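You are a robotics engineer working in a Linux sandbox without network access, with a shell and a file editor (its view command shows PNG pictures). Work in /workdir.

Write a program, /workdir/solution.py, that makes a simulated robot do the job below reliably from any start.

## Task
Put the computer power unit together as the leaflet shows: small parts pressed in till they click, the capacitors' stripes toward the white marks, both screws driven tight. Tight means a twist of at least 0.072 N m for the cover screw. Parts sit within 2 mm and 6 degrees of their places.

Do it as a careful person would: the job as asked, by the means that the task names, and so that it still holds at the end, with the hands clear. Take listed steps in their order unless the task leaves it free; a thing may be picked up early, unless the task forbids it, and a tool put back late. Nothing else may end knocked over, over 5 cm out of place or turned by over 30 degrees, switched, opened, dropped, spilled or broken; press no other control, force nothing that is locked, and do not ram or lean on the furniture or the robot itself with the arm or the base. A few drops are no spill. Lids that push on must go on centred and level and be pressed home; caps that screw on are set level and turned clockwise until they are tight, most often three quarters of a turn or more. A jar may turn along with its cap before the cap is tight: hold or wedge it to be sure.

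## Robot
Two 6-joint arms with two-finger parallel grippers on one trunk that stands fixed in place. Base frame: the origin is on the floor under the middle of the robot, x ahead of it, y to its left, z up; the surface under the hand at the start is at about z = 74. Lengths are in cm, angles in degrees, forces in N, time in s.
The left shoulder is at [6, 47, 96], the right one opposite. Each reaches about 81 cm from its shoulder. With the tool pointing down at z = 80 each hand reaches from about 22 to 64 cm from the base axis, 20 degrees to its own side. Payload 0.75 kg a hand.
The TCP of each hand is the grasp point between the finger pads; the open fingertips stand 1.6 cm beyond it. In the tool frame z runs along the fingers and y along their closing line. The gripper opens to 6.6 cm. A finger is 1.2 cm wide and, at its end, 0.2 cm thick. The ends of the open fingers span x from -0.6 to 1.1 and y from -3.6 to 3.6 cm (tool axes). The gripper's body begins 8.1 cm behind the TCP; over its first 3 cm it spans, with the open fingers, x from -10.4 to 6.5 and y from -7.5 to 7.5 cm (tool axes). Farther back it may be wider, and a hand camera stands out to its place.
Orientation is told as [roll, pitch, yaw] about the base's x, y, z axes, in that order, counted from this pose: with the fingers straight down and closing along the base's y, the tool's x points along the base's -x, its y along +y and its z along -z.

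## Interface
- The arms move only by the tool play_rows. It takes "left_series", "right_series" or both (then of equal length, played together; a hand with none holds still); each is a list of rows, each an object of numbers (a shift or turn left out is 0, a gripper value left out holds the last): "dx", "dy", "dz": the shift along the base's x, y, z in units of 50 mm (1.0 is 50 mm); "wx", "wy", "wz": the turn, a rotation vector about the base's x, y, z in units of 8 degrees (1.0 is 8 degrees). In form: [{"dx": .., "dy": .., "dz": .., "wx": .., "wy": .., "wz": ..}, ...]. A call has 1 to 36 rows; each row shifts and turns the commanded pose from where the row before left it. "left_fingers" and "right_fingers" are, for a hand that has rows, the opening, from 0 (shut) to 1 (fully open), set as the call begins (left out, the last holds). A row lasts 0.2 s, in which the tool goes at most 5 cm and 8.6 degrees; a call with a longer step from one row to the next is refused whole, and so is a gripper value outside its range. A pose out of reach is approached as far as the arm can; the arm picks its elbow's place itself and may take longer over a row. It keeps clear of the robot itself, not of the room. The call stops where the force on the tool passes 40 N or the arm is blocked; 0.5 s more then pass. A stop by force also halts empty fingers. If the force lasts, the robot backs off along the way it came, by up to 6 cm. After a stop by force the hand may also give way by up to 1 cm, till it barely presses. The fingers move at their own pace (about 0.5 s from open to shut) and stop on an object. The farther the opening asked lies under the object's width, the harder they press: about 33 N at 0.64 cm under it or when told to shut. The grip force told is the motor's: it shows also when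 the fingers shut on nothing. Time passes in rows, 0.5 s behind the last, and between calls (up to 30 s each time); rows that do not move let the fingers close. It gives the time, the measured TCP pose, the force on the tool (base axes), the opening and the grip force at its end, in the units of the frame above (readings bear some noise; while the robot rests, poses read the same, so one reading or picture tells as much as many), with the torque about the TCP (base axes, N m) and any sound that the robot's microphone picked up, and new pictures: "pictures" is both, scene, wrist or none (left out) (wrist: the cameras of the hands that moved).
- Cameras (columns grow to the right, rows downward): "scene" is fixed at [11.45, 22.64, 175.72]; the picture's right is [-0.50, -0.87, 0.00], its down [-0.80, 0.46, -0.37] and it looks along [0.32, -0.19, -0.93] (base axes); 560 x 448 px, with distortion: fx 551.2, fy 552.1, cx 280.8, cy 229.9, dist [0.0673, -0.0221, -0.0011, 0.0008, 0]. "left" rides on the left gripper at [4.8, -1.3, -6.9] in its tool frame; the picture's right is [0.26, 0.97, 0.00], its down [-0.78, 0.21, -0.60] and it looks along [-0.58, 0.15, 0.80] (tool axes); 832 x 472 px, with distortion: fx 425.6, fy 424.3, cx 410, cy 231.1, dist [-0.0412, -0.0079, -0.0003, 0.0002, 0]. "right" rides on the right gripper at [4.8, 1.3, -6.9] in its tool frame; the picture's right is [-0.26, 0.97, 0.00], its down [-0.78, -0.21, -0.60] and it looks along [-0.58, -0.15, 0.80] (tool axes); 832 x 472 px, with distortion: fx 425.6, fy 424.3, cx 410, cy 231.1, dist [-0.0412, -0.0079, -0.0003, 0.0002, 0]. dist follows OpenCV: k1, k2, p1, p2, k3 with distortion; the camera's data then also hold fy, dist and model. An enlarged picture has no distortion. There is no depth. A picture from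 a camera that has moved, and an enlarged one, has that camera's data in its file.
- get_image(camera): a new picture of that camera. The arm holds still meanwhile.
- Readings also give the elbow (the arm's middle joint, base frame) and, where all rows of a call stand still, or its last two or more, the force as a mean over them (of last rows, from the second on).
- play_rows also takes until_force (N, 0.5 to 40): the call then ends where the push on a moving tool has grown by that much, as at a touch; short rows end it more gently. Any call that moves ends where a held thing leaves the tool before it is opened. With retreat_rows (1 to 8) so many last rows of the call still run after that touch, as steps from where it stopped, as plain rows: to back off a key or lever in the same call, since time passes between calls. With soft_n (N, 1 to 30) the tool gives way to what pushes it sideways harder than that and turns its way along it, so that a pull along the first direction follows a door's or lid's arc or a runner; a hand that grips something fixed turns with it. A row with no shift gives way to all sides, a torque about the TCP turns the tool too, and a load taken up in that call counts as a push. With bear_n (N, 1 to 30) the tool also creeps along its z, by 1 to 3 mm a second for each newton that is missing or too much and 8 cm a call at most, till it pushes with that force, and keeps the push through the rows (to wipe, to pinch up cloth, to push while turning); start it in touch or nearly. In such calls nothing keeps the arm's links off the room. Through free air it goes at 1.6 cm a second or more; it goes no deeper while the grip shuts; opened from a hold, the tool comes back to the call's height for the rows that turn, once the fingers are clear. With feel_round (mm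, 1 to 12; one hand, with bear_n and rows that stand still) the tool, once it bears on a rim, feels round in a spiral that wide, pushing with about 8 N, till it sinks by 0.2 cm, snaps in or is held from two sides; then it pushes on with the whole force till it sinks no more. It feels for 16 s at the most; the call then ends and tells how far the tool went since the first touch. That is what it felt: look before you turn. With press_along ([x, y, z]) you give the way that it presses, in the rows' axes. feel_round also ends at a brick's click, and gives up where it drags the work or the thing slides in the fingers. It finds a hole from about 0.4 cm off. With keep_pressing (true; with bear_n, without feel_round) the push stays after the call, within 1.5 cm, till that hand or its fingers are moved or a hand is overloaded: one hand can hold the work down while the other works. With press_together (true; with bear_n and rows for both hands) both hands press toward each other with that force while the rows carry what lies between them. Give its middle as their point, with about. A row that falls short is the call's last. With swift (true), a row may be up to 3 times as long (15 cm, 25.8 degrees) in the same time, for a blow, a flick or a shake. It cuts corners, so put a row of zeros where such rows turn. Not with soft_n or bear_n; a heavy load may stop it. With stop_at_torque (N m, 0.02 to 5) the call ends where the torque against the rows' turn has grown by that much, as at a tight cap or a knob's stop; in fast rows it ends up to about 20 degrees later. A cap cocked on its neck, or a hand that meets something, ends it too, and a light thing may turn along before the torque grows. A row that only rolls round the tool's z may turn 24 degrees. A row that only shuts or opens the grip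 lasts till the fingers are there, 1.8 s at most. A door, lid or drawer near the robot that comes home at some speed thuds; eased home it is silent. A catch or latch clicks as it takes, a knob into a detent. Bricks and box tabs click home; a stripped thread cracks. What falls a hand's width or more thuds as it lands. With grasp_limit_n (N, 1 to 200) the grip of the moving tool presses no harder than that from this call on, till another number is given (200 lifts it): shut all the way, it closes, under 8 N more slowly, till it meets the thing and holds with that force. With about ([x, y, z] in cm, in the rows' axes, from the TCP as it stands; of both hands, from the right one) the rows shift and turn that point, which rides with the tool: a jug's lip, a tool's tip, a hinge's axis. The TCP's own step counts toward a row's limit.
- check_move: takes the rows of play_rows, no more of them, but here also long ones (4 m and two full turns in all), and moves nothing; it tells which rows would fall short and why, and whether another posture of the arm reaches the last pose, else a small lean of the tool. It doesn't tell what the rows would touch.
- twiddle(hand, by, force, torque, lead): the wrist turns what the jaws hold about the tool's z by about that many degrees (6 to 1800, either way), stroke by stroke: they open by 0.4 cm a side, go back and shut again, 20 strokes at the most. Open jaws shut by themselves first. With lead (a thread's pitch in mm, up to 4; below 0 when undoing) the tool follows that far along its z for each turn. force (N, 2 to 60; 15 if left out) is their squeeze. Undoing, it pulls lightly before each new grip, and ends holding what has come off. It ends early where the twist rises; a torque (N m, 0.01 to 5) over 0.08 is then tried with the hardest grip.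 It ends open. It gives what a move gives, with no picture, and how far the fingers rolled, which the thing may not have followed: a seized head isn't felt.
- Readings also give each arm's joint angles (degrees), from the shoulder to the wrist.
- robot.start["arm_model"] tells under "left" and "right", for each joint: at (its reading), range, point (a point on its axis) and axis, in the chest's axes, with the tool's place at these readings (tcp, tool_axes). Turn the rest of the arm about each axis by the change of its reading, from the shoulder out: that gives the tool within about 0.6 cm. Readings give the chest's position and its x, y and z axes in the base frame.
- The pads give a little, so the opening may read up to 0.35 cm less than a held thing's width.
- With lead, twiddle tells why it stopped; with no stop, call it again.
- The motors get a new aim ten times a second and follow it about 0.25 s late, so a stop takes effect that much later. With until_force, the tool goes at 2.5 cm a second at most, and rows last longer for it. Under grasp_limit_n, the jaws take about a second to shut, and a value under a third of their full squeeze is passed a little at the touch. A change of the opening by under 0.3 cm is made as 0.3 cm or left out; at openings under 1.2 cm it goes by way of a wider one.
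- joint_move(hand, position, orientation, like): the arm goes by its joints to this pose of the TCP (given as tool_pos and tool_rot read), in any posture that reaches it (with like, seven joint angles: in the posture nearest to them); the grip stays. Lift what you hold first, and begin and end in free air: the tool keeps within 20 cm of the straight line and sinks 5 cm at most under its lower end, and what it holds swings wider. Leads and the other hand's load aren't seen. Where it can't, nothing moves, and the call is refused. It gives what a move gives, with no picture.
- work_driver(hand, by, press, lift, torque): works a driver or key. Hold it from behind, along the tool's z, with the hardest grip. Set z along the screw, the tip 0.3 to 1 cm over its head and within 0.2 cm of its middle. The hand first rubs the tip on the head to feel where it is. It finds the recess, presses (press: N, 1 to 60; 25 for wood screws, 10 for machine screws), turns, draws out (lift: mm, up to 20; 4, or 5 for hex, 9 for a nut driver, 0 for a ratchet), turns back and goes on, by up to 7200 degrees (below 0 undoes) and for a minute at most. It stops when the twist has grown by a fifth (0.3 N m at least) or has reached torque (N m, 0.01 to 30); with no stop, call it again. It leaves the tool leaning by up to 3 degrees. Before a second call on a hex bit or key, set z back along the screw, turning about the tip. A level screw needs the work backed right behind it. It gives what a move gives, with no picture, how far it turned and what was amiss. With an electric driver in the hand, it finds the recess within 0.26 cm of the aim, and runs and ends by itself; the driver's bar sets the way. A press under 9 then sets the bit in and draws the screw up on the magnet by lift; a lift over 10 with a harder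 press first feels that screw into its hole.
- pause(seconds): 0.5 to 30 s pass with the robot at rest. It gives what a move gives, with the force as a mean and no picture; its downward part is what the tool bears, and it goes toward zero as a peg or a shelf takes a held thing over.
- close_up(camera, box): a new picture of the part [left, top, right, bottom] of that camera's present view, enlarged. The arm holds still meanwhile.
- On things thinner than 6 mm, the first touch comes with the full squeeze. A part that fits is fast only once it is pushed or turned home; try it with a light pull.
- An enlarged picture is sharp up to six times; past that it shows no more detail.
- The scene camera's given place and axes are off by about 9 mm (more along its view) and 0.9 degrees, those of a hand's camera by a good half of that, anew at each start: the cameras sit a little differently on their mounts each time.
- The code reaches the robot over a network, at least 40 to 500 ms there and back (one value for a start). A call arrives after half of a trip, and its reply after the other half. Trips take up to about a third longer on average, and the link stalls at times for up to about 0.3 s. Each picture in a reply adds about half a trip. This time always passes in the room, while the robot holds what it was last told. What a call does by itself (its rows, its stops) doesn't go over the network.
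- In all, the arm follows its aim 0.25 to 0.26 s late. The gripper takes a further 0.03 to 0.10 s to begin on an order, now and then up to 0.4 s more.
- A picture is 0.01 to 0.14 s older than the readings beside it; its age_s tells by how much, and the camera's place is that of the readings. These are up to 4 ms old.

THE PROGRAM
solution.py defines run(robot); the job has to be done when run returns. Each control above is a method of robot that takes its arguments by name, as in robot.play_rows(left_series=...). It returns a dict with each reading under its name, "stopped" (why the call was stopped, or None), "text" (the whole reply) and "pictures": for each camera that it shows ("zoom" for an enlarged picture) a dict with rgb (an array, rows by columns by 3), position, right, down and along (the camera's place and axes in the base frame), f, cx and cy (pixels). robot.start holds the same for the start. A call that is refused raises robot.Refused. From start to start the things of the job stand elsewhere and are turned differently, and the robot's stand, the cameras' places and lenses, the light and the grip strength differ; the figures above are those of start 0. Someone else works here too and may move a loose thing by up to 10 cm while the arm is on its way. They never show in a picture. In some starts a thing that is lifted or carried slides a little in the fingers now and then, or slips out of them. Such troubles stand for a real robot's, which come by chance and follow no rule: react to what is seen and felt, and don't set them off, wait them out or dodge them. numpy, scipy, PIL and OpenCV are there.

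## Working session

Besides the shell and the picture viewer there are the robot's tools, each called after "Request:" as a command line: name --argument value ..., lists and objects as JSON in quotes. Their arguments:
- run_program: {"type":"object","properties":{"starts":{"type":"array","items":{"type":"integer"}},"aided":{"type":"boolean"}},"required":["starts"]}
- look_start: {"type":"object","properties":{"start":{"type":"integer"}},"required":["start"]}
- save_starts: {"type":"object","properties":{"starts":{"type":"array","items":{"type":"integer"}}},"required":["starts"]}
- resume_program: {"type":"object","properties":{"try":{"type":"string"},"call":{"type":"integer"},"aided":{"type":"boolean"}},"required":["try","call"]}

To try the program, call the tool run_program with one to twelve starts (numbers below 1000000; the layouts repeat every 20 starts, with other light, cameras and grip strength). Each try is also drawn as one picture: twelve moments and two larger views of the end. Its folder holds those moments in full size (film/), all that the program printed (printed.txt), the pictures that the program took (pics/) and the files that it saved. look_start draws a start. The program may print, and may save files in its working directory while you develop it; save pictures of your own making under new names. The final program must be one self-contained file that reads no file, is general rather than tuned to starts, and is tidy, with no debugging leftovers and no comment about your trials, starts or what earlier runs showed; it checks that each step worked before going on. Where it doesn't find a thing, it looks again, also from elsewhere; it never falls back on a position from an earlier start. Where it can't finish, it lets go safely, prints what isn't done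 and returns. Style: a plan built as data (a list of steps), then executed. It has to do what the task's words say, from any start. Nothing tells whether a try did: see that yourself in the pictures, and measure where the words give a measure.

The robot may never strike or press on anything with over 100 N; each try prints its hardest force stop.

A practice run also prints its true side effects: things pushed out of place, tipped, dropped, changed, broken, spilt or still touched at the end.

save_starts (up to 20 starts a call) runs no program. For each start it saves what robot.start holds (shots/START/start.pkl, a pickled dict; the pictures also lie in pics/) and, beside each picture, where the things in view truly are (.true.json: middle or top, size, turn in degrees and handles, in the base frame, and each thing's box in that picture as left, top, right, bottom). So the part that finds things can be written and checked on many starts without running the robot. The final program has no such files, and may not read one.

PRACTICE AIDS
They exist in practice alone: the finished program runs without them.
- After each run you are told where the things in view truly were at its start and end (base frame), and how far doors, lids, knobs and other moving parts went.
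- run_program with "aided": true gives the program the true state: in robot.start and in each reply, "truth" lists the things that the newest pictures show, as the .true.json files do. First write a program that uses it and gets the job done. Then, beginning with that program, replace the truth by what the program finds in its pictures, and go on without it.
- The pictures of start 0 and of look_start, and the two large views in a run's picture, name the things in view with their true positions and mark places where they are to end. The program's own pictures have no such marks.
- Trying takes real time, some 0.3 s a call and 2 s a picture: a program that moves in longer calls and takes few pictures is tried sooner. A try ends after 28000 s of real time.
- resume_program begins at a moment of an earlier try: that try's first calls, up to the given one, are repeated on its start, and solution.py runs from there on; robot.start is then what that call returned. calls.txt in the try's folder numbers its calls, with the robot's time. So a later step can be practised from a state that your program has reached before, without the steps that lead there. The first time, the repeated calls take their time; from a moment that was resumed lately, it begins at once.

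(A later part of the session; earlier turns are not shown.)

```bash
cd /workdir && cat src/a_geom.py src/e_arm.py src/f_terrain.py
```

```text
import contextlib
import itertools
import math
from collections import namedtuple

import cv2
import numpy as np
from scipy.spatial import ConvexHull
from scipy.spatial.transform import Rotation

# ---------------------------------------------------------------- geometry
# Lengths are in cm and angles in degrees; a pose is a 4 x 4 matrix.

X, Y, Z = np.eye(3)


def turn(vector):
    """Rotation matrix of a rotation vector."""
    return cv2.Rodrigues(np.radians(np.asarray(vector, float)))[0]


def turn_vector(matrix):
    return Rotation.from_matrix(matrix[:3, :3]).as_rotvec(degrees=True)


def pose(position=(0, 0, 0), rotation=None):
    result = np.eye(4)
    result[:3, 3] = position
    if rotation is not None:
        result[:3, :3] = rotation
    return result


def inverse(p):
    return pose(-p[:3, :3].T @ p[:3, 3], p[:3, :3].T)


def carry(p, points):
    return np.asarray(points, float) @ p[:3, :3].T + p[:3, 3]


def shifted(p, shift):
    return pose(p[:3, 3] + shift, p[:3, :3])


def nudged(p, step):
    """The pose shifted by step[:3] and turned about its own origin by step[3:]."""
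    return pose(p[:3, 3] + step[:3], turn(step[3:]) @ p[:3, :3])


def gap(a, b):
    """The step that takes pose a to pose b."""
    return np.r_[b[:3, 3] - a[:3, 3], turn_vector(b[:3, :3] @ a[:3, :3].T)]


def norm(vector):
    return float(np.linalg.norm(vector))


def unit(vector):
    return np.asarray(vector, float) / max(norm(vector), 1e-12)


def wrapped(angle):
    return (angle + 180.0) % 360.0 - 180.0


def heading(vector):
    return math.degrees(math.atan2(vector[1], vector[0]))


DOWN = turn(180 * Y)


def tool_rotation(yaw, lean=0.0, roll=0.0):
    """Fingers down, turned by yaw; a lean over 0 lowers the camera's side."""
    return turn(yaw * Z) @ turn(-lean * Y) @ turn(roll * X) @ DOWN


# ---------------------------------------------------------------- kinematics

UPPER_ARM, UPPER_ARM_BEND, FOREARM, HAND = 30.585, 11.227, 30.0, 19.97
JOINT_LOW = np.array([-175.0, -104.0, 2.0, -175.0, -105.0, -175.0])
JOINT_HIGH = np.array([175.0, 70.0, 178.0, 175.0, 126.0, 175.0])


class Kinematics:
    """Joint angles to tool pose and back, for one arm."""

    def __init__(self, shoulder, sense):
        self.shoulder = np.asarray(shoulder, float)
        self.sense = sense

    def chain(self, q):
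        """The tool pose, and the point and axis of each joint."""
        s = self.sense
        base = turn(s * q[0] * Z)
        elbow = self.shoulder + UPPER_ARM * base @ turn((q[1] + UPPER_ARM_BEND) * Y)[:, 2]
        fore = base @ turn((q[1] + q[2]) * Y) @ turn(s * q[3] * Z)
        wrist = elbow + FOREARM * fore[:, 2]
        tool = fore @ turn(q[4] * Y) @ turn(s * q[5] * Z)
        points = np.array([self.shoulder, self.shoulder, elbow, wrist, wrist, wrist])
        axes = np.array([s * Z, base[:, 1], base[:, 1], s * fore[:, 2], fore[:, 1], s * tool[:, 2]])
        return pose(wrist + HAND * tool[:, 2], tool), points, axes

    def forward(self, q):
        return self.chain(q)[0]

    def jacobian(self, q):
        tool, points, axes = self.chain(q)
        return np.vstack([np.radians(np.cross(axes, tool[:3, 3] - points)).T, axes.T])

    def backward(self, tools):
        """Joint angles with the elbow up for a pose or a stack of poses; NaN where out of reach."""
        wrist = tools[..., :3, 3] - HAND * tools[..., :3, 2] - self.shoulder
        reach = np.linalg.norm(wrist, axis=-1)
        reach = np.where((reach > 8.0) & (reach < UPPER_ARM + FOREARM + 0.3), np.minimum(reach, UPPER_ARM + FOREARM - 0.01), np.nan)
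        swing = np.arctan2(wrist[..., 1], wrist[..., 0])
        slope = np.arccos(wrist[..., 2] / reach)
        upper = slope - np.arccos((UPPER_ARM**2 + reach**2 - FOREARM**2) / (2 * UPPER_ARM * reach))
        lower = slope + np.arccos((FOREARM**2 + reach**2 - UPPER_ARM**2) / (2 * FOREARM * reach))
        outward = np.stack([np.cos(swing), np.sin(swing), 0 * swing], -1)
        along = outward * np.sin(lower)[..., None] + Z * np.cos(lower)[..., None]
        across = np.cross(Z, outward)
        rest = np.stack([np.cross(across, along), across, along], -2) @ tools[..., :3, :3]
        bend = np.arccos(np.clip(rest[..., 2, 2], -1, 1))
        twist = np.arctan2(rest[..., 1, 2], rest[..., 0, 2])
        roll = np.arctan2(rest[..., 2, 1], -rest[..., 2, 0])
        upper = upper - np.radians(UPPER_ARM_BEND)
        s = self.sense
        return np.degrees(np.stack([s * swing, upper, lower - upper, s * twist, bend, s * roll], -1))
# ---------------------------------------------------------------- arms

SIDES = {'left': 1, 'right': -1}
FULL_OPENING = 6.6
ROW_SHIFT, ROW_TURN = 5.0, 8.0
FRICTION_BAND = np.array([0.2, 0.58, 0.24, 0.06, 0.05, 0.15])
ROCKING = np.array([0, 0, 0, 0, 0, 1.2])
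GRAVITY_SAG = np.array([0.0, -1.4, -0.2, 0.0, 0.0, 0.0])
STIFFNESS = np.array([0.75, 4.6, 4.0, 0.52, 0.85, 0.18])
WANDER = np.array([0.05, 0.05, 0.05, 0.2, 0.2, 0.2])


class Trouble(Exception):
    """A step went wrong; the text tells how."""


def camera_pose(picture):
    axes = np.c_[picture['right'], picture['down'], picture['along']]
    return pose(picture['position'], Rotation.from_matrix(axes).as_matrix())


def as_row(step):
    return dict(zip(('dx', 'dy', 'dz', 'wx', 'wy', 'wz'), (step / np.repeat([ROW_SHIFT, ROW_TURN], 3)).tolist()))


def rows_between(start, end):
    step = gap(start, end)
    count = int(max(norm(step[:3]) / ROW_SHIFT, norm(step[3:]) / ROW_TURN) / 0.95) + 1
    return [as_row(step / count)] * count


class Motors:
    """Drives an arm by its joint readings.

    A joint moves only once its command is ahead of it by its friction band. That
    lead is tracked, and is added to each move in the way that the joint has to go.
    """

    def __init__(self, robot, side):
        self.robot, self.side = robot, side
        self.kinematics = Kinematics((6.0, 47.0 * SIDES[side], 96.0), -SIDES[side])
        self.lead, self.push, self.clicked = np.zeros(6), np.zeros(6), False
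        self.read(robot.start)

    def read(self, reply):
        side = self.side
        rotation = Rotation.from_euler('xyz', reply[side + '_tool_rot'], degrees=True).as_matrix() @ DOWN
        self.reply = reply
        self.locate(pose(reply[side + '_tool_pos'], rotation))
        self.opening = reply[side + '_gripper_width']
        self.force = np.array(reply.get(side + '_mean force', reply[side + '_force']))
        self.clicked |= 'snap' in reply['text'] or 'click' in reply['text']

    def locate(self, reading):
        self.reading, self.joints = reading, self.kinematics.backward(reading)

    def crept(self, note, news):
        """Note where the arm is after it has stood still: its joints creep towards the command meanwhile."""
        command = self.joints + self.lead
        note(news)
        self.lead = command - self.joints

    def leverage(self, joints):
        """How much each joint is loaded, against a hand that is 50 cm out."""
        return np.array([1, norm((self.kinematics.forward(joints)[:3, 3] - self.kinematics.shoulder)[:2]) / 50, 1, 1, 1, 1])

    def rows(self, commands):
        tools = [self.kinematics.forward(q + GRAVITY_SAG * self.leverage(q)) for q in [self.joints + self.lead, *commands]]
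        return [row for start, end in zip(tools, tools[1:]) for row in rows_between(start, end)]

    def play(self, commands, fine=False, **options):
        """Lead the command through these joint angles; tells whether every row was played.

        The robot ignores steps under about a millimetre, so fine moves rock the hand a little as they go.
        """
        if not np.isfinite(commands).all():
            raise Trouble(f'the {self.side} hand cannot reach that far')
        if fine:
            commands = [q + ROCKING * (-1)**k for k, q in enumerate(commands + commands[-1:])] + commands[-1:]
        rows = self.rows(commands)
        for first in range(0, len(rows), 36):
            self.read(self.robot.play_rows(**{self.side + '_series': rows[first:first + 36]}, **options))
            if self.reply['stopped'] or 'out of reach' in self.reply['text']:
                self.lead, self.push = np.zeros(6), np.zeros(6)
                return False
        self.lead = commands[-1] - self.joints
        return True

    def follow(self, path, touching=False, pushes=None, **options):
        """Move along these joint angles, with a further lead for each if it is to push; tells whether every row was played."""
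        band = FRICTION_BAND * self.leverage(path[-1])
        lead, way, commands = self.lead - self.push, np.zeros(6), []
        last = turned = self.joints
        for joints in path:
            now = np.where(np.abs(joints - last) > 0.03, np.sign(joints - last), 0)
            turned = np.where(now * way < 0, last, turned)
            way, last = np.where(now, now, way), np.where(now, joints, last)
            lead = np.where(now, now * np.maximum(band, now * lead), lead)
            commands.append(joints + lead)
        pushes = np.zeros((len(commands), 6)) if pushes is None else pushes
        commands, self.push = list(commands + pushes), pushes[-1]
        if not self.play(commands + commands[-1:], **options):
            return False
        if not touching:
            self.lead = np.where((self.joints - turned) * way > 0.1, way * band, self.lead)
        return True

    def ease(self):
        """Have the next move begin without the lead that has built up against something."""
        self.push = self.lead

    def set_opening(self, width, wait=3):
        fingers = {self.side + '_fingers': float(np.clip(width / FULL_OPENING, 0, 1))}
        self.play([self.joints + self.lead] * wait, **fingers)

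    def gape(self):
        """The true gap between the fingers; the reading is less while they squeeze."""
        return self.opening + 0.15 * (self.reply[self.side + '_finger_force'] > 15)

    def may_reach(self, joints):
        """Whether the robot finds this posture clear of its own body."""
        tools = [self.kinematics.forward(q) for q in np.linspace(self.joints, joints, 8)]
        rows = [as_row(gap(start, end)) for start, end in zip(tools, tools[1:])]
        return "robot's body" not in self.robot.check_move(**{self.side + '_series': rows})['text']


class Arm(Motors):
    """An arm in the world's axes. A Kalman filter learns, from each look, where the hand truly is.

    Its state holds four errors of six numbers each: of the robot's stand, of the
    joint readings, of the hand on the wrist, and a small rest that wanders as the arm moves.
    """

    def __init__(self, robot, side):
        self.errors, self.stand = np.zeros(24), np.eye(4)
        self.doubt = spread_of(1.5, 1.5, 1, 0.4, 0.4, 2, *[2.0] * 6, *[0.12] * 3, *[0.7] * 3, *WANDER)
        self.reading, self.failed_poses = None, []
        super().__init__(robot, side)
        self.mount = self.told_mount = inverse(self.reading) @ camera_pose(robot.start['pictures'][side])

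    def locate(self, reading):
        before = self.reading
        super().locate(reading)
        if before is not None:
            kept = math.exp(-norm(gap(before, self.reading) / np.repeat([8.0, 25.0], 3)))
            fade = np.r_[np.ones(18), np.full(6, kept)]
            self.errors *= fade
            self.doubt *= np.outer(fade, fade)
            self.doubt[18:, 18:] += (1 - kept**2) * spread_of(*WANDER)

    def unsettle(self, slack):
        """Allow that the hand is this much farther off than usual, as it is in a new kind of posture."""
        self.doubt[18:, 18:] += spread_of(*[slack] * 3, *[1.5 * slack] * 3)

    def ends(self):
        stand, _, hand, wander = self.errors.reshape(4, 6)
        return nudged(np.eye(4), stand) @ self.stand, nudged(np.eye(4), hand + wander)

    def tool(self, joints=None):
        stand, hand = self.ends()
        return stand @ self.kinematics.forward((self.joints if joints is None else joints) + self.errors[6:12]) @ hand

    def joints_for(self, tools):
        stand, hand = self.ends()
        return self.kinematics.backward(inverse(stand) @ tools @ inverse(hand)) - self.errors[6:12]

    def jacobian(self, joints=None):
        joints = self.joints if joints is None else joints
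        return both(self.ends()[0]) @ self.kinematics.jacobian(joints + self.errors[6:12])

    def spine(self):
        """Points along the hand and the forearm."""
        tool, points, _ = self.kinematics.chain(self.joints + self.errors[6:12])
        return carry(self.ends()[0], np.linspace([tool[:3, 3], points[3]], points[[3, 2]], 4).reshape(-1, 3))

    def sensitivity(self):
        tool = self.tool()
        return np.hstack([lever(tool[:3, 3]), self.jacobian(), both(tool), both(tool)])

    def belief(self):
        rows = self.sensitivity()
        return Belief(self.side, 'world', self.tool(), rows @ self.doubt @ rows.T)

    def learn(self, belief):
        """Take over what a fit made of this arm's own belief."""
        rows, before = self.sensitivity(), self.belief().spread
        gain = self.doubt @ rows.T @ np.linalg.inv(before)
        for _ in range(3):
            self.errors += gain @ gap(self.tool(), belief.mean)
        self.doubt -= gain @ (before - belief.spread) @ gain.T
# ---------------------------------------------------------------- keeping clear

MARGINS = np.array([0.1, 0.2, 0.4, 0.8, 1.5, 2.5, 4.5])
TABLE_LEVEL = -1.2


def lattice(xs, ys, zs, spacing):
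    """Points on the faces of a box."""
    axes = [np.linspace(a, b, int(math.ceil((b - a) / spacing)) + 1) for a, b in (xs, ys, zs)]
    points = corners(*axes)
    return points[((points == points.min(0)) | (points == points.max(0))).any(1)]


def finger_outline():
    """Points on the finger of the +y side, with the grade of margin that each needs."""
    points = []
    for z in (1.6, 1.25, 0.9, 0.45, 0.0, -0.6, -1.2, -2.0, -2.8, -3.6):
        part = (1.6 - z) / 5.2
        for x in np.linspace(-0.2 - 1.8 * part, 0.8 + 1.2 * part, 3 + int(3 * part)):
            points += [(x, y, z, 0 if z > -0.1 else 1) for y in (0.5 * part, 0.16 + 2.25 * part)]
    knuckle = lattice((-2.8, 2.8), (0.55, 3.2), (-7.0, -4.5), 1.4)
    return np.vstack([points, np.c_[knuckle, np.full(len(knuckle), 2)]])


FINGER = finger_outline()
PALM = np.vstack([np.c_[points, np.full(len(points), grade)] for points, grade in (
    (lattice((-3.1, 3.1), (-7.5, 7.5), (-9.6, -7.2), 1.6), 3),
    (lattice((3.1, 6.5), (-2.6, 2.6), (-9.6, -6.9), 1.8), 3),
    (lattice((-2.1, 2.1), (-2.1, 2.1), (-2.3, 0), 1.5) @ turn(-25 * Y) + (-8.25, 0, -10.4), 3),
    (lattice((-3.0, 3.0), (-3.0, 3.0), (-22.0, -10.0), 3.0), 4))])


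def hand_outline(opening):
    finger = FINGER + (0, opening / 2, 0, 0)
    return np.vstack([finger, finger * (1, -1, 1, 1), PALM])


def surface_points(mesh, count):
    """Points strewn evenly over a mesh, the face of each, and the area that each stands for."""
    a, b, c = (mesh.points[mesh.faces[:, k]] for k in range(3))
    areas = np.cumsum(np.linalg.norm(np.cross(b - a, c - a), axis=1) / 2)
    face = np.searchsorted(areas, (np.arange(count) + 0.5) / count * areas[-1])
    u, v = np.sqrt(np.arange(count) * 0.7549 % 1)[:, None], (np.arange(count) * 0.5698 % 1)[:, None]
    return a[face] * (1 - u) + b[face] * u * (1 - v) + c[face] * u * v, face, areas[-1] / count


class Terrain:
    """How high things stand over each spot. What clears it may also rise straight up."""

    CELL, CORNER, SHAPE = 0.1, np.array([-40.0, -60.0]), (800, 1200)

    def __init__(self, things):
        heights = np.full(self.SHAPE, TABLE_LEVEL, np.float32)
        tops = np.vstack([carry(place, mesh.points)[mesh.faces[mesh.normals @ place[2, :3] > -0.01]]
                          for mesh, place in things])
        outlines = np.rint((tops[..., 1::-1] - self.CORNER[::-1]) / self.CELL * 16).astype(np.int32)
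        levels = tops[..., 2].max(1)
        for k in np.argsort(levels):
            cv2.fillConvexPoly(heights, outlines[k], float(levels[k]), shift=4)
        self.heights, self.grown = heights, np.empty((len(MARGINS), *self.SHAPE), np.float32)
        reached = 0
        for grade, margin in enumerate(MARGINS):
            for reached in range(reached + 1, round(margin / self.CELL) + 1):
                shape = cv2.MORPH_CROSS if reached % 2 else cv2.MORPH_RECT
                heights = cv2.dilate(heights, cv2.getStructuringElement(shape, (3, 3)))
            self.grown[grade] = heights + 0.8 * margin

    def cells(self, points):
        cells = np.clip((points[..., :2] - self.CORNER) / self.CELL + 0.5, 0, np.subtract(self.SHAPE, 1)).astype(int)
        return cells[..., 0], cells[..., 1]

    def room(self, points, grades):
        """How far each point lies over the terrain grown by the margin of its grade."""
        return points[..., 2] - self.grown[(np.clip(grades, 0, len(MARGINS) - 1), *self.cells(points))]

    def clearance(self, tools, outline, extra=0):
        """The least room of an outline, for each of a stack of poses."""
        points = outline[:, :3] @ np.swapaxes(tools[:, :3, :3], 1, 2) + tools[:, None, :3, 3]
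        return self.room(points, outline[:, 3].astype(int) + extra).min(1)

    def forearm_clearance(self, arm, joints):
        swing, upper = np.radians(arm.kinematics.sense * joints[:, 0]), np.radians(joints[:, 1] + UPPER_ARM_BEND)
        lower = np.radians(joints[:, 1] + joints[:, 2])
        along = np.linspace(0.3, 1.0, 6) * FOREARM
        out = UPPER_ARM * np.sin(upper)[:, None] + np.sin(lower)[:, None] * along
        up = UPPER_ARM * np.cos(upper)[:, None] + np.cos(lower)[:, None] * along
        points = np.stack([out * np.cos(swing)[:, None], out * np.sin(swing)[:, None], up - 2.0], -1)
        return self.room(carry(arm.ends()[0], points + arm.kinematics.shoulder), 6).min(1)

    def in_sight(self, eyes, target):
        """Whether the target can be seen from each of these places."""
        rays = eyes - target
        steps = np.arange(1.0, 20.0, 0.2)[:, None, None] * rays / np.linalg.norm(rays, axis=1, keepdims=True) + target
        return (steps[..., 2] > self.heights[self.cells(steps)]).all(0)


def strain(joints):
    """How awkward postures are; infinite where the arm cannot hold them or steer well."""
    with np.errstate(invalid='ignore'):
        slack = np.minimum(joints - JOINT_LOW, JOINT_HIGH - joints).min(-1)
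        stretch = joints[..., 2] - UPPER_ARM_BEND
        usable = (slack > 3) & (stretch > 14) & (joints[..., 4] > 12)
        cost = (np.maximum(35 - stretch, 0) / 20)**2 + (np.maximum(24 - stretch, 0) / 3.5)**2 + (joints[..., 3] / 150)**2
        cost += (np.maximum(15 - slack, 0) / 12)**2 + (np.maximum(30 - joints[..., 4], 0) / 18)**2
    return np.where(usable, cost, np.inf)


def eased(count):
    return (1 - np.cos(np.linspace(0, np.pi, count + 1)[1:])) / 2


def straight(arm, start, end, pace=1.0):
    """Joint angles along the straight line between two poses, a row apart."""
    step = gap(start, end)
    count = int(1.6 * max(norm(step[:3]) / pace, norm(step[3:]) / (3 * pace))) + 1
    return arm.joints_for(np.array([nudged(start, step * part) for part in eased(count)]))


def arch(start, end, rise):
    """Joint angles from one posture to another, with the shoulder raised on the way."""
    count = int(1.6 * max(np.abs((end - start) * (2.2, 2.2, 1.5, 1, 1, 0.7)).max() / 9, rise / 3)) + 2
    parts = eased(count)
    path = start + parts[:, None] * (end - start)
    lift = rise * 2 * np.sqrt(parts * (1 - parts))
    path[:, 1] -= lift
    path[:, 4] = np.clip(path[:, 4] + lift * np.cos(np.radians(path[:, 3])), 5, JOINT_HIGH[4] - 3)
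    return path


def way_to(arm, goal, terrain, outline):
    """Joint angles that lead to a pose: straight up, over everything, and straight down.

    Where the arm does not reach high enough for that, the hand leans as it rises.
    """
    def stairs(tool, margin, lean):
        lifts = np.array([0.0, 1.5, 3.0, 5.0, 7.0, 9.0, 12.0, 15.0, 18.0, 22.0])
        across = np.cross(Z, unit(tool[:3, 3] - carry(arm.ends()[0], arm.kinematics.shoulder)))
        tools = np.array([nudged(tool, lift * np.r_[Z, lean * across]) for lift in lifts])
        joints = arm.joints_for(tools)
        fine = (joints[:, 2] > UPPER_ARM_BEND + 12) & (joints > JOINT_LOW).all(1) & (joints < JOINT_HIGH).all(1)
        fine = (fine | (lifts == 0)) & np.isfinite(joints).all(1) & (terrain.clearance(tools, outline, margin) > 0)
        steps = list(zip(lifts[fine], tools[fine], joints[fine]))
        return steps[:3] + steps[:2:-3]

    start = arm.tool()
    for leans, (near, far) in itertools.product([(0, 0), (-0.7, 0), (0, -0.7)], [(2, 3), (2, 2), (1, 2), (1, 1), (0, 1), (0, 0)]):
        choices = [(up[0] + down[0] + 0.7 * rise, up, down, rise) for up in stairs(start, near, leans[0])
                   for down in stairs(goal, near, leans[1]) for rise in (0, 4, 8, 13, 19, 27)]
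        for _, up, down, rise in sorted(choices, key=lambda choice: choice[0]):
            path = arch(up[2], down[2], rise)
            dense = np.linspace(np.vstack([up[2], path[:-1]]), path, 3, endpoint=False).reshape(-1, 6)
            tools = np.array([arm.tool(joints) for joints in dense])
            away = np.minimum(*[np.linalg.norm(tools[:, :3, 3] - end[1][:3, 3], axis=1) for end in (up, down)]) > 4
            if (terrain.clearance(tools, outline, near).min() > -0.1 and terrain.forearm_clearance(arm, dense).min() > 0
                    and (terrain.clearance(tools, outline, far)[away] > 0).all()):
                return [*(straight(arm, start, up[1]) if up[0] else ()), *path,
                        *(straight(arm, down[1], goal) if down[0] else ())]
    return None
```

```bash
cd /workdir && cat src/j_moving.py
```

```text
# ---------------------------------------------------------------- moving

PARKED = pose((28, 48, 110), tool_rotation(0))


def for_side(tool, side):
    """A pose of the left hand in the base frame, mirrored where it is for the right one."""
    mirror = np.diag([1, SIDES[side], 1, 1])
    return mirror @ tool @ mirror


def swing_high(arm, tool):
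    """Go to a pose in the base frame that lies high over the table, before anything is known."""
    raised = arm.kinematics.backward(shifted(arm.reading, max(0.0, 106 - arm.reading[2, 3]) * Z))
    raised = raised if np.isfinite(raised).all() else arm.joints - (0, 10, 0, 0, 0, 0)
    if not arm.follow([*arch(arm.joints, raised, 0), *arch(raised, arm.kinematics.backward(for_side(tool, arm.side)), 3)]):
        raise Trouble(f'the {arm.side} arm cannot move freely')


def is_parked(arm):
    return norm(gap(arm.reading, for_side(PARKED, arm.side))[:3]) < 8


def room_for(arm):
    """The room that has to be left to an arm while it is at the bench."""
    return [] if is_parked(arm) else [(ELBOW_ROOM, pose(point)) for point in arm.spine()]


def carry_to(scene, arm, goal, opening=None):
    """Take a hand, and what it holds, to a pose by a way that is clear."""
    outline, hold, scene.helpers = hand_outline(arm.opening), scene.hold, []
    if opening is not None:
        outline = np.vstack([outline, hand_outline(opening)[:2 * len(FINGER)]])
    if hold and hold.arm is arm:
        mesh = MESHES[kind_of(hold.name)]
        points = carry(hold.in_hand(), surface_points(mesh, int(45 * mesh.radius))[0])
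        outline = np.vstack([outline, np.c_[points, np.ones(len(points))]])
    path = way_to(arm, goal, scene.terrain(arm, added=room_for(scene.other(arm))), outline)
    if path is None:
        raise Trouble(f'the {arm.side} hand finds no clear way')
    fingers = {} if opening is None else {arm.side + '_fingers': min(opening / FULL_OPENING, 1.0)}
    stretching = np.flatnonzero(np.diff([joints[2] < 50 for joints in path], prepend=arm.joints[2] < 50))
    for leg in np.split(path, stretching[:1]):
        if len(leg) and not arm.follow(list(leg), **fingers):
            raise Trouble(f'the {arm.side} hand was stopped on its way')


def park(scene, arm):
    if not is_parked(arm):
        carry_to(scene, arm, arm.ends()[0] @ for_side(PARKED, arm.side))


def travel(scene, arm, goal, opening=None):
    """Take a hand to a pose once the other hand has left the bench."""
    park(scene, scene.other(arm))
    carry_to(scene, arm, goal, opening)


def tip_error(arm, goal, point):
    """The step that is left to the goal, for a point given in the tool's axes."""
    return gap(arm.tool() @ pose(point), goal @ pose(point))


def glide(arm, goal, pace=0.5):
    """Move the hand straight to a pose nearby; tells whether nothing stopped it."""
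    return arm.follow(straight(arm, arm.tool(), goal, pace))


def inch(arm, step, point, shoulder, rows=1, **options):
    """Make a small step with the wrist, which is finest, and with the shoulder if told; the other joints stay stuck."""
    used, weights = [1, 3, 4, 5][not shoulder:], np.array([1, 1, 1 if shoulder else 0.1, 0.02, 0.02, 0.05])
    effect, change = lever(arm.tool()[:3, :3] @ point) @ arm.jacobian(), np.zeros(6)
    change[used] = np.linalg.lstsq(effect[:, used] * weights[:, None], step * weights, rcond=None)[0]
    return arm.follow([arm.joints + change * (k + 1) / rows for k in range(rows)], fine=True, **options)


def lower(arm, goal, point, rows=4):
    """Let a point of the hand down to a goal that it may touch something on the way to."""
    return inch(arm, tip_error(arm, goal, point), point, True, rows, touching=True)


def trim(arm, goal, point, tolerance, height=0.25):
    """Bring a point of the hand to its goal, within a tolerance sideways and another in height, or till it bears on something."""
    for _ in range(10):
        error = tip_error(arm, goal, point)
        if norm(error[:2]) > 0.6 or abs(error[2]) > 1.5 or norm(error[3:]) > 2.0:
            free = glide(arm, goal)
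        elif norm(error[:2]) > tolerance or abs(error[2]) > height:
            free = inch(arm, 0.85 * error, point, abs(error[2]) > height, 1 + int(abs(error[2]) / 0.3))
        else:
            break
        if not free:
            glide(arm, shifted(arm.tool(), 1.0 * Z))
            raise Trouble(f'the {arm.side} hand was stopped short of its goal')
        if arm.force[2] > 15:
            arm.play([arm.joints] * 2)
            break


def bearing(arm, point, push, joints=None):
    """The lead of the joints that makes a point of the hand push with a force."""
    effect = lever(arm.tool(joints)[:3, :3] @ point) @ arm.jacobian(joints)
    return np.degrees(push @ effect[:3]) / 100 / STIFFNESS


def touch_down(arm, goal, point):
    """Let a point of the hand straight down in short steps till it bears on something.

    A step that stalls is followed by a plain push. That is taken back in the end, since a snap
    is heard only while the arm is being driven. Tells whether the point got as low as a goal first.
    """
    goal = shifted(arm.tool(), tip_error(arm, goal, point)[2] * Z)
    left, force = tip_error(arm, goal, point), 0.0
    while left[2] < -0.05 and force <= 5.0:
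        step = np.r_[np.clip(left[:2], -0.1, 0.1), 0 if force else np.clip(left[2], -0.25, -0.15), 0, 0, 0]
        inch(arm, step, point, not force, touching=True, pushes=bearing(arm, point, -force * Z)[None])
        before, left = left, tip_error(arm, goal, point)
        force = 0.0 if left[2] - before[2] > 0.09 else force + 2.5
    arm.follow([arm.joints], True, bearing(arm, point, 3 * Z)[None])
    return left[2] > -0.15


def press(arm, point, most, aside=None):
    """Push down with a point of the hand, harder and harder, till a snap is heard.

    The wrist is kept from yielding, unless the push is to slant some way aside.
    The robot stops a push at 40 N, so the hardest ones are short.
    """
    start, lead, stiffening = arm.joints, arm.lead - arm.push, np.zeros(6)
    for force in (5, 10, 15, 20, 25, 30, 42, 54):
        if force > most or arm.clicked or norm(tip_error(arm, arm.tool(start), point)[:2]) > 0.55:
            break
        resting, push = start + lead, -force * Z if aside is None else min(force, 12) * aside - force * Z
        pushing = resting + bearing(arm, point, push) + stiffening
        arm.play([pushing] * 3 if force <= 30 else [resting] * 3 + [pushing] * 2 + [resting])
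        stiffening += (start - arm.joints) * (0, 0, 0, 1, 1, 0) * (force <= 30 and aside is None)
    arm.play([arm.joints + lead] * 2)
    arm.push = np.zeros(6)


# ---------------------------------------------------------------- looking round

OVERVIEWS = [pose((25, 20, 113), tool_rotation(-15, -10)), pose((30, 16, 112), tool_rotation(-5, -5))]
SURVEY_SPOTS = {'left': [(7, 30), (-8, 28), (10, 8), (-9, 6)], 'right': [(-9, -6), (10, -8), (9, -30), (-7, -22)]}
PARTS = ['board', 'cover', 'fan', 'capacitor 1', 'capacitor 2', 'choke', 'card', 'fuse', 'screw 1', 'screw 2']
VIEW_ROTATIONS = np.array([tool_rotation(yaw, lean, roll) for yaw in range(-180, 180, 20)
                           for lean in (-36, -24, -12, 0, 12, 24, 36) for roll in (-15, 0, 15)])
NUDGED = spread_of(0.06, 0.06, 0.03, 0.7, 0.7, 1.5)


def poses_with(point, target):
    """Tool poses of many rotations that bring a point of the hand to a target."""
    tools = np.tile(np.eye(4), (len(VIEW_ROTATIONS), 1, 1))
    tools[:, :3, :3], tools[:, :3, 3] = VIEW_ROTATIONS, target - VIEW_ROTATIONS @ point
    return tools


def viewpoints(scene, arm, target, distance, slants, added=()):
    """For each slant, the handiest poses from which a hand's camera sees a point from about that way."""
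    terrain, ray = scene.terrain(arm, added=added), unit(FINGERTIP - arm.mount[:3, 3])
    tools = poses_with(arm.mount[:3, 3] + distance * ray, target)
    joints = arm.joints_for(tools)
    cost = strain(joints) + 0.004 * np.abs(joints - arm.joints).sum(1)
    fine = np.flatnonzero(np.isfinite(cost))
    fine = fine[(terrain.clearance(tools[fine], hand_outline(FULL_OPENING), 3) > 0)
                & (terrain.forearm_clearance(arm, joints[fine]) > 0)]
    tools = tools[fine]
    cost = cost[fine] + 12 * ~scene.terrain(arm, ['driver']).in_sight((tools @ arm.mount)[:, :3, 3], target)
    choices = []
    for slant in slants:
        total = cost + (np.degrees(np.arccos(np.clip(-tools[:, :3, :3] @ ray @ unit(slant), -1, 1))) / 18)**2
        choices += [(total[k], arm, tools[k]) for k in np.argsort(total)[:4]]
    return choices


def go_and_see(scene, arms, target, distance, slants=(Z,)):
    """Bring the handiest of these hands to where it sees a point; returns that arm, or None."""
    choices = [choice for arm in arms for choice in viewpoints(scene, arm, np.asarray(target, float), distance, slants)]
    for _, arm, tool in sorted(choices, key=lambda choice: choice[0]):
        if arm.may_reach(arm.joints_for(tool)):
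            travel(scene, arm, tool, FULL_OPENING)
            return arm
    return None


def lookouts(scene, arm, target, rises):
    """Where a hand's camera can see a point that the other hand works at: the cost, the pose and the way from the point."""
    slants = [turn(SIDES[arm.side] * angle * Z) @ X + rise * Z for angle in range(45, 200, 22) for rise in rises]
    choices = [(cost + penalty, tool, unit((tool @ arm.mount)[:3, 3] - target)) for distance, penalty in ((28, 0), (38, 0), (48, 6))
               for cost, _, tool in viewpoints(scene, arm, target, distance, slants, room_for(scene.other(arm)))]
    return sorted(choices, key=lambda choice: choice[0])


def call_helper(scene, arm, tool, target):
    """Have the other camera join in the looks at a point, so that it sees it past a hand at a pose and between its fingers."""
    helper, outline = scene.other(arm), hand_outline(arm.opening)
    points, margins = carry(tool, outline[:, :3]) - target, MARGINS[outline[:, 3].astype(int) + 1]
    choices = [(cost + 15 * (abs(unit(way[:2]) @ tool[:2, 1]) - 0.65)**2 + 3 * way[2], place)
               for cost, place, way in lookouts(scene, helper, target, (0.6, 1.0))
               if (np.linalg.norm(np.cross(points, way), axis=1) > margins).all()]
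    for _, place in sorted(choices, key=lambda choice: choice[0])[:12]:
        if helper.may_reach(helper.joints_for(place)):
            with contextlib.suppress(Trouble):
                carry_to(scene, helper, place, FULL_OPENING)
                helper.unsettle(0.2)
                scene.helpers = [helper] * int(scene.registered(scene.look(helper)))
                arm.unsettle(0.1)
                return


def take_stock(scene, arm, fit):
    """Forget the loose parts that a wide view shows to be gone, and look in it for those that are missing."""
    if not scene.registered(fit):
        return
    for name in PARTS:
        share, count = fit.support(name)
        if count > 25 and share < 0.3 and scene.beliefs[name].parent == 'world':
            scene.forget(name)
    given_up = set()
    for name in PARTS:
        if name not in scene.beliefs and kind_of(name) not in given_up and not spot_part(scene, arm, fit.views[0], name):
            given_up.add(kind_of(name))


def look_down(scene, arms, spot, distance=27, slant=Z):
    arm = go_and_see(scene, arms, spot, distance, [slant])
    if arm:
        take_stock(scene, arm, scene.look(arm))
    return arm


def get_bearings(scene):
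    """Calibrate each hand's camera high over the bench, find the bench with it, and look the bench over."""
    swing_high(scene.arms['right'], PARKED)
    for arm in scene.arms.values():
        for tool in OVERVIEWS:
            swing_high(arm, tool)
            try:
                fit = scene.register(arm, scene.calibrate_camera(arm))
                break
            except Trouble:
                if tool is OVERVIEWS[-1]:
                    raise
        take_stock(scene, arm, fit)
        for spot in SURVEY_SPOTS[arm.side]:
            look_down(scene, [arm], (*spot, 0))
        park(scene, arm)


def top_of(scene, name):
    """The middle of a part's top, where it is or was last seen."""
    place, mesh = scene.pose_of(name) if name in scene.beliefs else scene.last_seen[name], MESHES[kind_of(name)]
    return np.r_[carry(place, mesh.middle)[:2], carry(place, mesh.points)[:, 2].max() - 0.3]


def look_where_lost(scene, name):
    """Look from two sides at the spot under which a part was last seen."""
    terrain, spot, views = scene.terrain(scene.arms['left']), top_of(scene, name), []
    spot[2] = min(terrain.heights[terrain.cells(spot)] + 1.0, spot[2])
    reach, side = max(4.5, 1.2 * MESHES[kind_of(name)].radius), Z
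    for _ in range(2):
        arm = go_and_see(scene, scene.arms.values(), spot, 13 + 1.5 * reach, [side] if side is Z else [side + 0.7 * way for way in (X, -X, Y, -Y)])
        if arm:
            fit = scene.look(arm, spot + corners(*[(-reach, reach)] * 2, [0]))
            views.append(fit.views[-1].pinned(scene.poses()))
            side = unit(views[-1].mount[:3, 3] - spot)
    spot_fallen(scene, views, terrain, name)


def find(scene, name):
    """Make sure from above that a part is where it was; if it or a tall part has gone, search the bench."""
    def lost():
        return sorted({name, *TALL_PARTS} - set(scene.beliefs))

    for missing in lost():
        if missing in scene.taken_from:
            look_where_lost(scene, missing)
    near = top_of(scene, name) if name in scene.beliefs or name in scene.last_seen else np.zeros(3)
    near[2] = near[2] * (name in scene.beliefs)
    arm = look_down(scene, scene.arms.values(), near)
    if arm and name in scene.beliefs and norm(top_of(scene, name) - near) < 1 and not is_big(kind_of(name)):
        with contextlib.suppress(Trouble):
            see_resting(scene, arm, name, False)
    grid = ((-10, -1, 8, 17), range(-42, 43, 12)) if name in scene.dropped else ((-10, 1, 12), range(-32, 33, 13))
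    spots = [top_of(scene, other) * (1, 1, 0) for other in lost() if other != name and other in scene.last_seen]
    spots += sorted(corners(*grid, [0]), key=lambda spot: norm(spot - near))
    for slant, spot in itertools.product((Z, Z + 0.5 * Y), spots):
        if not lost():
            return
        look_down(scene, scene.arms.values(), spot, 25, slant)
    if lost():
        raise Trouble(f'the {lost()[0]} is not to be found')


def see_resting(scene, arm, name, wide=True):
    """Look at a part that lies free, and make sure that it is still there."""
    scene.loosen(name, NUDGED)
    fit = scene.look(arm, scene.outline_of(name, 2.0), wide, name)
    if fit.support(name)[0] < 0.5:
        scene.lose_track(name)
        raise Trouble(f'the {name} is not where it was')
    return fit


def examine(scene, name):
    """Look at the marked face of a fan or capacitor, to tell which way round it is."""
    face = scene.pose_of(name)[:3, 1 if name == 'fan' else 2]
    slants = [Z] if abs(face[2]) > 0.7 else [Z + face, Z - face]
    for distance in (15, 19, 23):
        arm = go_and_see(scene, scene.arms.values(), top_of(scene, name), distance + MESHES[kind_of(name)].radius, slants)
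        views = see_resting(scene, arm, name).views if arm else None
        place = facing_shown(scene, views[-1], name) if arm else None
        if place is not None:
            scene.put(name, scene.beliefs[name].parent, place, (0.08, 0.08, 0.08, 2, 2, 2))
            scene.adopt(arm, scene.fit(arm, views).refine(5, 4))
            return
    raise Trouble(f'no picture shows which way round the {name} is')
```

```bash
cd /workdir && sed -n 1,235p src/k_handling.py
```

```text
# ---------------------------------------------------------------- handling

# A part rides on parent at one of the seats. Its foot gets there by way of the gates, which are shifts from the seat.
# It is held up at the height rim if it misses its way in, and sinks below the height inside if it finds it.
# It is let go at the height drop, and pressed with up to force: at its top by the fingertips where the grip does not
# do, or else rocked in. One that does not snap sits right within its slack, sideways and upwards.
# One that is watched is seen from the side by the other hand's camera as it goes in.
Fitting = namedtuple('Fitting', 'parent seats rim inside gates drop force top snaps slack watched',
                     defaults=((), 0.0, 0, None, False, (0.35, 0.45), False))
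CARD_HOLDER = Fitting('world', [HELD_READY['card'][0]], rim=1.6, inside=0.9, drop=0.2)
FINGER_FRICTION = 30
# Where the way in is felt for: along the camera's line of sight, which is least sure, and across it.
PROBES = 0.16 * np.array([(0, 0), (0, 0), (1, 0), (-1, 0), (0, 1), (0, -1), (2, 0), (-2, 0), (1, 1), (-1, -1), (1, -1), (-1, 1)])


def gates_of(fitting):
    return np.array([*fitting.gates, (0, 0, fitting.rim + 0.45)])


def miss_of(name, seat, place):
    """How far a part is from a seat; a big one counts as high as its tilt lifts its edge."""
    miss, kind = gap(seat, place), kind_of(name)
    return miss[:3] + is_big(kind) * 0.7 * MESHES[kind].radius * math.radians(norm(miss[3:5])) * Z


def is_home(scene, name, seat):
    """Whether a small part is seen to be right down in a seat on the supply board."""
    miss = gap(scene.pose_of('board') @ seat, scene.pose_of(name))
    return bool(norm(miss[:2]) < 0.3 and miss[2] < 0.2 and norm(miss[3:]) < 5)


class Hold:
    """A part in a hand, from taking it up to letting it go."""

    def __init__(self, scene, arm, name, grasp):
        self.scene, self.arm, self.name, self.grasp = scene, arm, name, grasp
        self.rest, self.pinch = scene.pose_of(name), carry(inverse(grasp.tool), grasp.point)

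    def in_hand(self):
        return self.scene.beliefs[self.name].mean

    def tool_for(self, place, shift=(0, 0, 0)):
        """The pose of the hand that brings the part to a place."""
        return shifted(place, shift) @ inverse(self.in_hand())

    def as_held(self):
        """The grasp as it has turned out."""
        return self.grasp._replace(tool=inverse(self.in_hand()), span=self.arm.gape())

    def grips(self):
        """Whether the fingers stand as far apart as they do round the part."""
        return max(self.grasp.width - 0.45, 0.08) < self.arm.opening < self.grasp.span + 0.25

    def doubt(self, in_hand, scale):
        """How far the part may have slid between the fingers, mostly up or down, and turned about where they pinch it."""
        to_origin, slide = lever(in_hand[:3, 3] - self.pinch), np.r_[0.09 * self.arm.tool()[2, :3] * (1, 0, 1), 0, 0, 0]
        return scale**2 * to_origin @ (spread_of(0.02, 0.03, 0.02, 0.7, 3.0, 0.7) + np.outer(slide, slide)) @ to_origin.T

    def widest_opening(self, tool):
        """How far the fingers can open round the part without touching what stands next to it."""
        terrain, least = self.scene.terrain(self.arm), min(self.grasp.span + 2 * LEAST_PLAY, FULL_OPENING)
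        for opening in np.arange(roomy_opening(self.grasp), least, -0.2):
            outline = hand_outline(opening)
            if terrain.clearance(tool[None], outline - np.outer(outline[:, 3] == 0, (0, 0, 0.16, 0)), 1)[0] > 0:
                return opening
        return least

    def see(self, around=(), wide=False, shift=0.7):
        """Look at the part together with what lies around its goal, allowing that it has shifted so much in the hand."""
        scene, arm, name = self.scene, self.arm, self.name
        if not self.grips():
            raise Trouble(f'the {name} has slipped')
        scene.loosen(name, self.doubt(self.in_hand(), shift))
        around = np.vstack([scene.outline_of(name, 0.5), *around])
        return scene.look(arm, around, wide, name, 0.55 if shift < 1 else 1.0).support(name)[0]

    def grip(self):
        """Close the fingers on the part where it rests."""
        scene, arm, name, grasp, pinch = self.scene, self.arm, self.name, self.grasp, self.pinch

        def goal(height):
            return shifted(scene.pose_of(name) @ grasp.tool, height * Z)

        opening = self.widest_opening(goal(0))
        travel(scene, arm, goal(3.5), opening)
        see_resting(scene, arm, name)
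        glide(arm, goal(1.4))
        trim(arm, goal(1.1), pinch, 0.15, 0.45)
        see_resting(scene, arm, name, False)
        trim(arm, goal(-tip_error(arm, goal(0), pinch)[2]), pinch, 0.08)
        trim(arm, goal(0), pinch, 0.1, 0.12)
        arm.set_opening(0.0, 5)
        if not self.grips():
            arm.set_opening(opening, 4)
            glide(arm, goal(3.5))
            scene.lose_track(name)
            raise Trouble(f'the fingers did not close on the {name}')
        before = inverse(arm.tool()) @ scene.pose_of(name)
        squared = 1.0 if arm.opening < grasp.width + 0.15 else 0.4
        rotation = turn(squared * np.degrees(np.cross(before[:3, :3] @ grasp.axis, Y))) @ before[:3, :3]
        in_hand = pose(carry(before, grasp.point) * (1, 0, 1) - rotation @ grasp.point, rotation)
        doubt = self.doubt(in_hand, 0.7) + spread_of(0.05, 0, 0.05, 0, 0, 0)
        scene.beliefs[name] = Belief(name, arm.side, in_hand, doubt * (1 + 4 * (grasp.span - grasp.width))**2)
        scene.hold, scene.taken_from[name] = self, self.rest

    def pick(self):
        """Take the part and lift it clear of its place; tells whether it is seen to sit in the fingers as meant."""
        self.grip()
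        if not glide(self.arm, shifted(self.arm.tool(), 3.0 * Z)):
            raise Trouble(f'the {self.name} does not come up')
        return self.see() > 0.42 and norm(self.slide()[:3]) < 0.6

    def let_go(self, parent):
        """Open the fingers where the part now rests, and raise them clear of it."""
        self.scene.put(self.name, parent, self.scene.pose_of(self.name), (0.1, 0.1, 0.1, 2, 2, 2))
        self.scene.hold = None
        self.arm.set_opening(self.widest_opening(self.arm.tool()), 4)
        glide(self.arm, shifted(self.arm.tool(), 3.0 * Z))

    def set_down(self, place):
        """Rest the part on the bench."""
        scene, arm, name, pinch = self.scene, self.arm, self.name, self.pinch
        travel(scene, arm, self.tool_for(place, 2.0 * Z))
        self.see(wide=True)
        glide(arm, self.tool_for(place, 0.7 * Z))
        trim(arm, self.tool_for(place, 0.5 * Z), pinch, 0.3, 0.3)
        inch(arm, tip_error(arm, self.tool_for(place, -0.15 * Z), pinch) * (0, 0, 1, 1, 1, 1), pinch, True, 4, touching=True)
        self.let_go('world')
        scene.put(name, 'world', shifted(place, (scene.pose_of(name) - place)[:3, 3] * (1, 1, 0)), resting_doubt(kind_of(name)))
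        see_resting(scene, arm, name)

    def slide(self):
        """How far the fingers are from where they were to be on the part."""
        return gap(self.grasp.tool @ pose(self.pinch), self.as_held().tool @ pose(self.pinch))

    def has_slid(self, place):
        """Whether the part sits so askew in the fingers that the hand has no room to bring it to a place."""
        if norm(self.slide()[:3]) < 0.25 and norm(self.slide()[3:]) < 6:
            return False
        return np.isinf(grasp_costs(self.arm, self.scene.terrain(self.arm), place[None], [self.as_held()], 1.0)[0, 0])

    def is_stuck(self):
        """Try the part with a light pull: whether the supply board comes along with it."""
        scene, arm, name = self.scene, self.arm, self.name

        def height():
            self.see([scene.outline_of(name, 3.0)], shift=0.2)
            return (inverse(scene.pose_of('board')) @ scene.pose_of(name))[2, 3]

        before, start, beliefs = height(), arm.tool(), dict(scene.beliefs)
        trim(arm, shifted(start, 0.45 * Z), self.pinch, 0.25, 0.1)
        scene.loosen('board', spread_of(0.05, 0.05, 0.3, 2, 2, 0.3))
        risen = height() - before
        scene.beliefs = beliefs
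        touch_down(arm, start, self.pinch)
        return risen < 0.18

    def rock_in(self, seat):
        """Press a part that hangs up at one end with a slant, first towards its low end, till it is fast or comes free."""
        scene, arm, name = self.scene, self.arm, self.name
        for force in (25, 30, 30):
            self.see([scene.outline_of(name, 1.5)], shift=3.0)
            along = unit(np.cross(arm.tool()[:3, 1], Z))
            for sign in np.copysign(1, along @ scene.pose_of(name)[:3, 2]) * np.array([1, -1]):
                press(arm, self.pinch, force, sign * along)
            if arm.clicked or not self.is_stuck():
                return
            arm.clicked = is_home(scene, name, seat)
            if arm.clicked:
                return

    def insert(self, seat, fitting):
        """Take the part through its gates, feel for its way in, press it and let go."""
        scene, arm, name = self.scene, self.arm, self.name

        def place():
            return scene.pose_of(fitting.parent) @ seat

        def goal(shift):
            return self.tool_for(place(), shift)

        def is_seen(wide=False, shift=0.7):
            around = [scene.outline_of(name, 2.5 if fitting.watched else 1.5, place())]
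            return self.see(around, wide, shift) > 0.5 or is_big(kind_of(name)) or self.see(around, True, 3.0) > 0.42

        def check(wide=False):
            if not is_seen(wide):
                raise Trouble(f'the {name} has turned in the fingers')

        def foot():
            return self.in_hand()[:3, 3]

        def miss():
            return miss_of(name, place(), scene.pose_of(name))

        def is_inside(shift):
            if not arm.clicked:
                is_seen(shift=shift)
            return arm.clicked or norm((miss() - aim)[:2]) < fitting.slack[0] and miss()[2] < inside

        gates, aim, inside = gates_of(fitting), np.zeros(3), fitting.inside
        travel(scene, arm, goal(gates[0] + 1.5 * Z))
        check(True)
        if fitting.watched:
            call_helper(scene, arm, goal(fitting.rim * Z), place()[:3, 3] + fitting.rim * Z)
            check()
        ray = unit(scene.pose_of(name)[:3, 3] - (arm.tool() @ arm.mount)[:3, 3])
        for probe in np.c_[PROBES, np.zeros(len(PROBES))] @ turn(heading(ray) * Z).T:
            if self.has_slid(shifted(place(), fitting.drop * Z)):
                raise Trouble(f'the {name} has slid in the fingers')
            for gate in gates + aim + probe:
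                glide(arm, goal(gate))
                trim(arm, goal(gate), foot(), 0.15)
                check()
                trim(arm, goal(gate), foot(), 0.05, 0.25)
            guided = fitting.rim - fitting.drop > 2 and touch_down(arm, goal((fitting.rim - 0.7) * Z), foot())
            if guided:
                glide(arm, goal((fitting.drop + 0.7) * Z), 0.3)
            touch_down(arm, goal((fitting.drop - 0.25) * Z), foot())
            if guided and miss()[2] < inside or is_inside(0.7):
                if fitting.drop:
                    inch(arm, np.r_[0.08 * Z, 0, 0, 0], self.pinch, True)
                    break
                press(arm, self.pinch, min(fitting.force, FINGER_FRICTION))
                if fitting.snaps and not fitting.top and not arm.clicked:
                    self.rock_in(seat)
                if arm.clicked or not fitting.snaps or fitting.top and is_inside(3.0):
                    break
            elif abs(miss()[2] - fitting.rim) < 0.45 and not scene.helpers:
                # The part stands on the rim. What its height is seen wrong by tells the error along the line of sight.
                aim = np.clip((miss()[2] - fitting.rim) * np.r_[ray[:2] * ray[2] / (ray[2]**2 + 0.04), 1], -0.35, 0.35)
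                inside = max(inside, miss()[2] - (fitting.rim - fitting.inside) / 2 - 0.04)
            gates, inside = gates[-1:], max(inside, min(inside + 0.03, fitting.inside + 0.15))
            glide(arm, shifted(arm.tool(), max(gates[0, 2] + aim[2] - miss()[2], 0.5) * Z))
        else:
```

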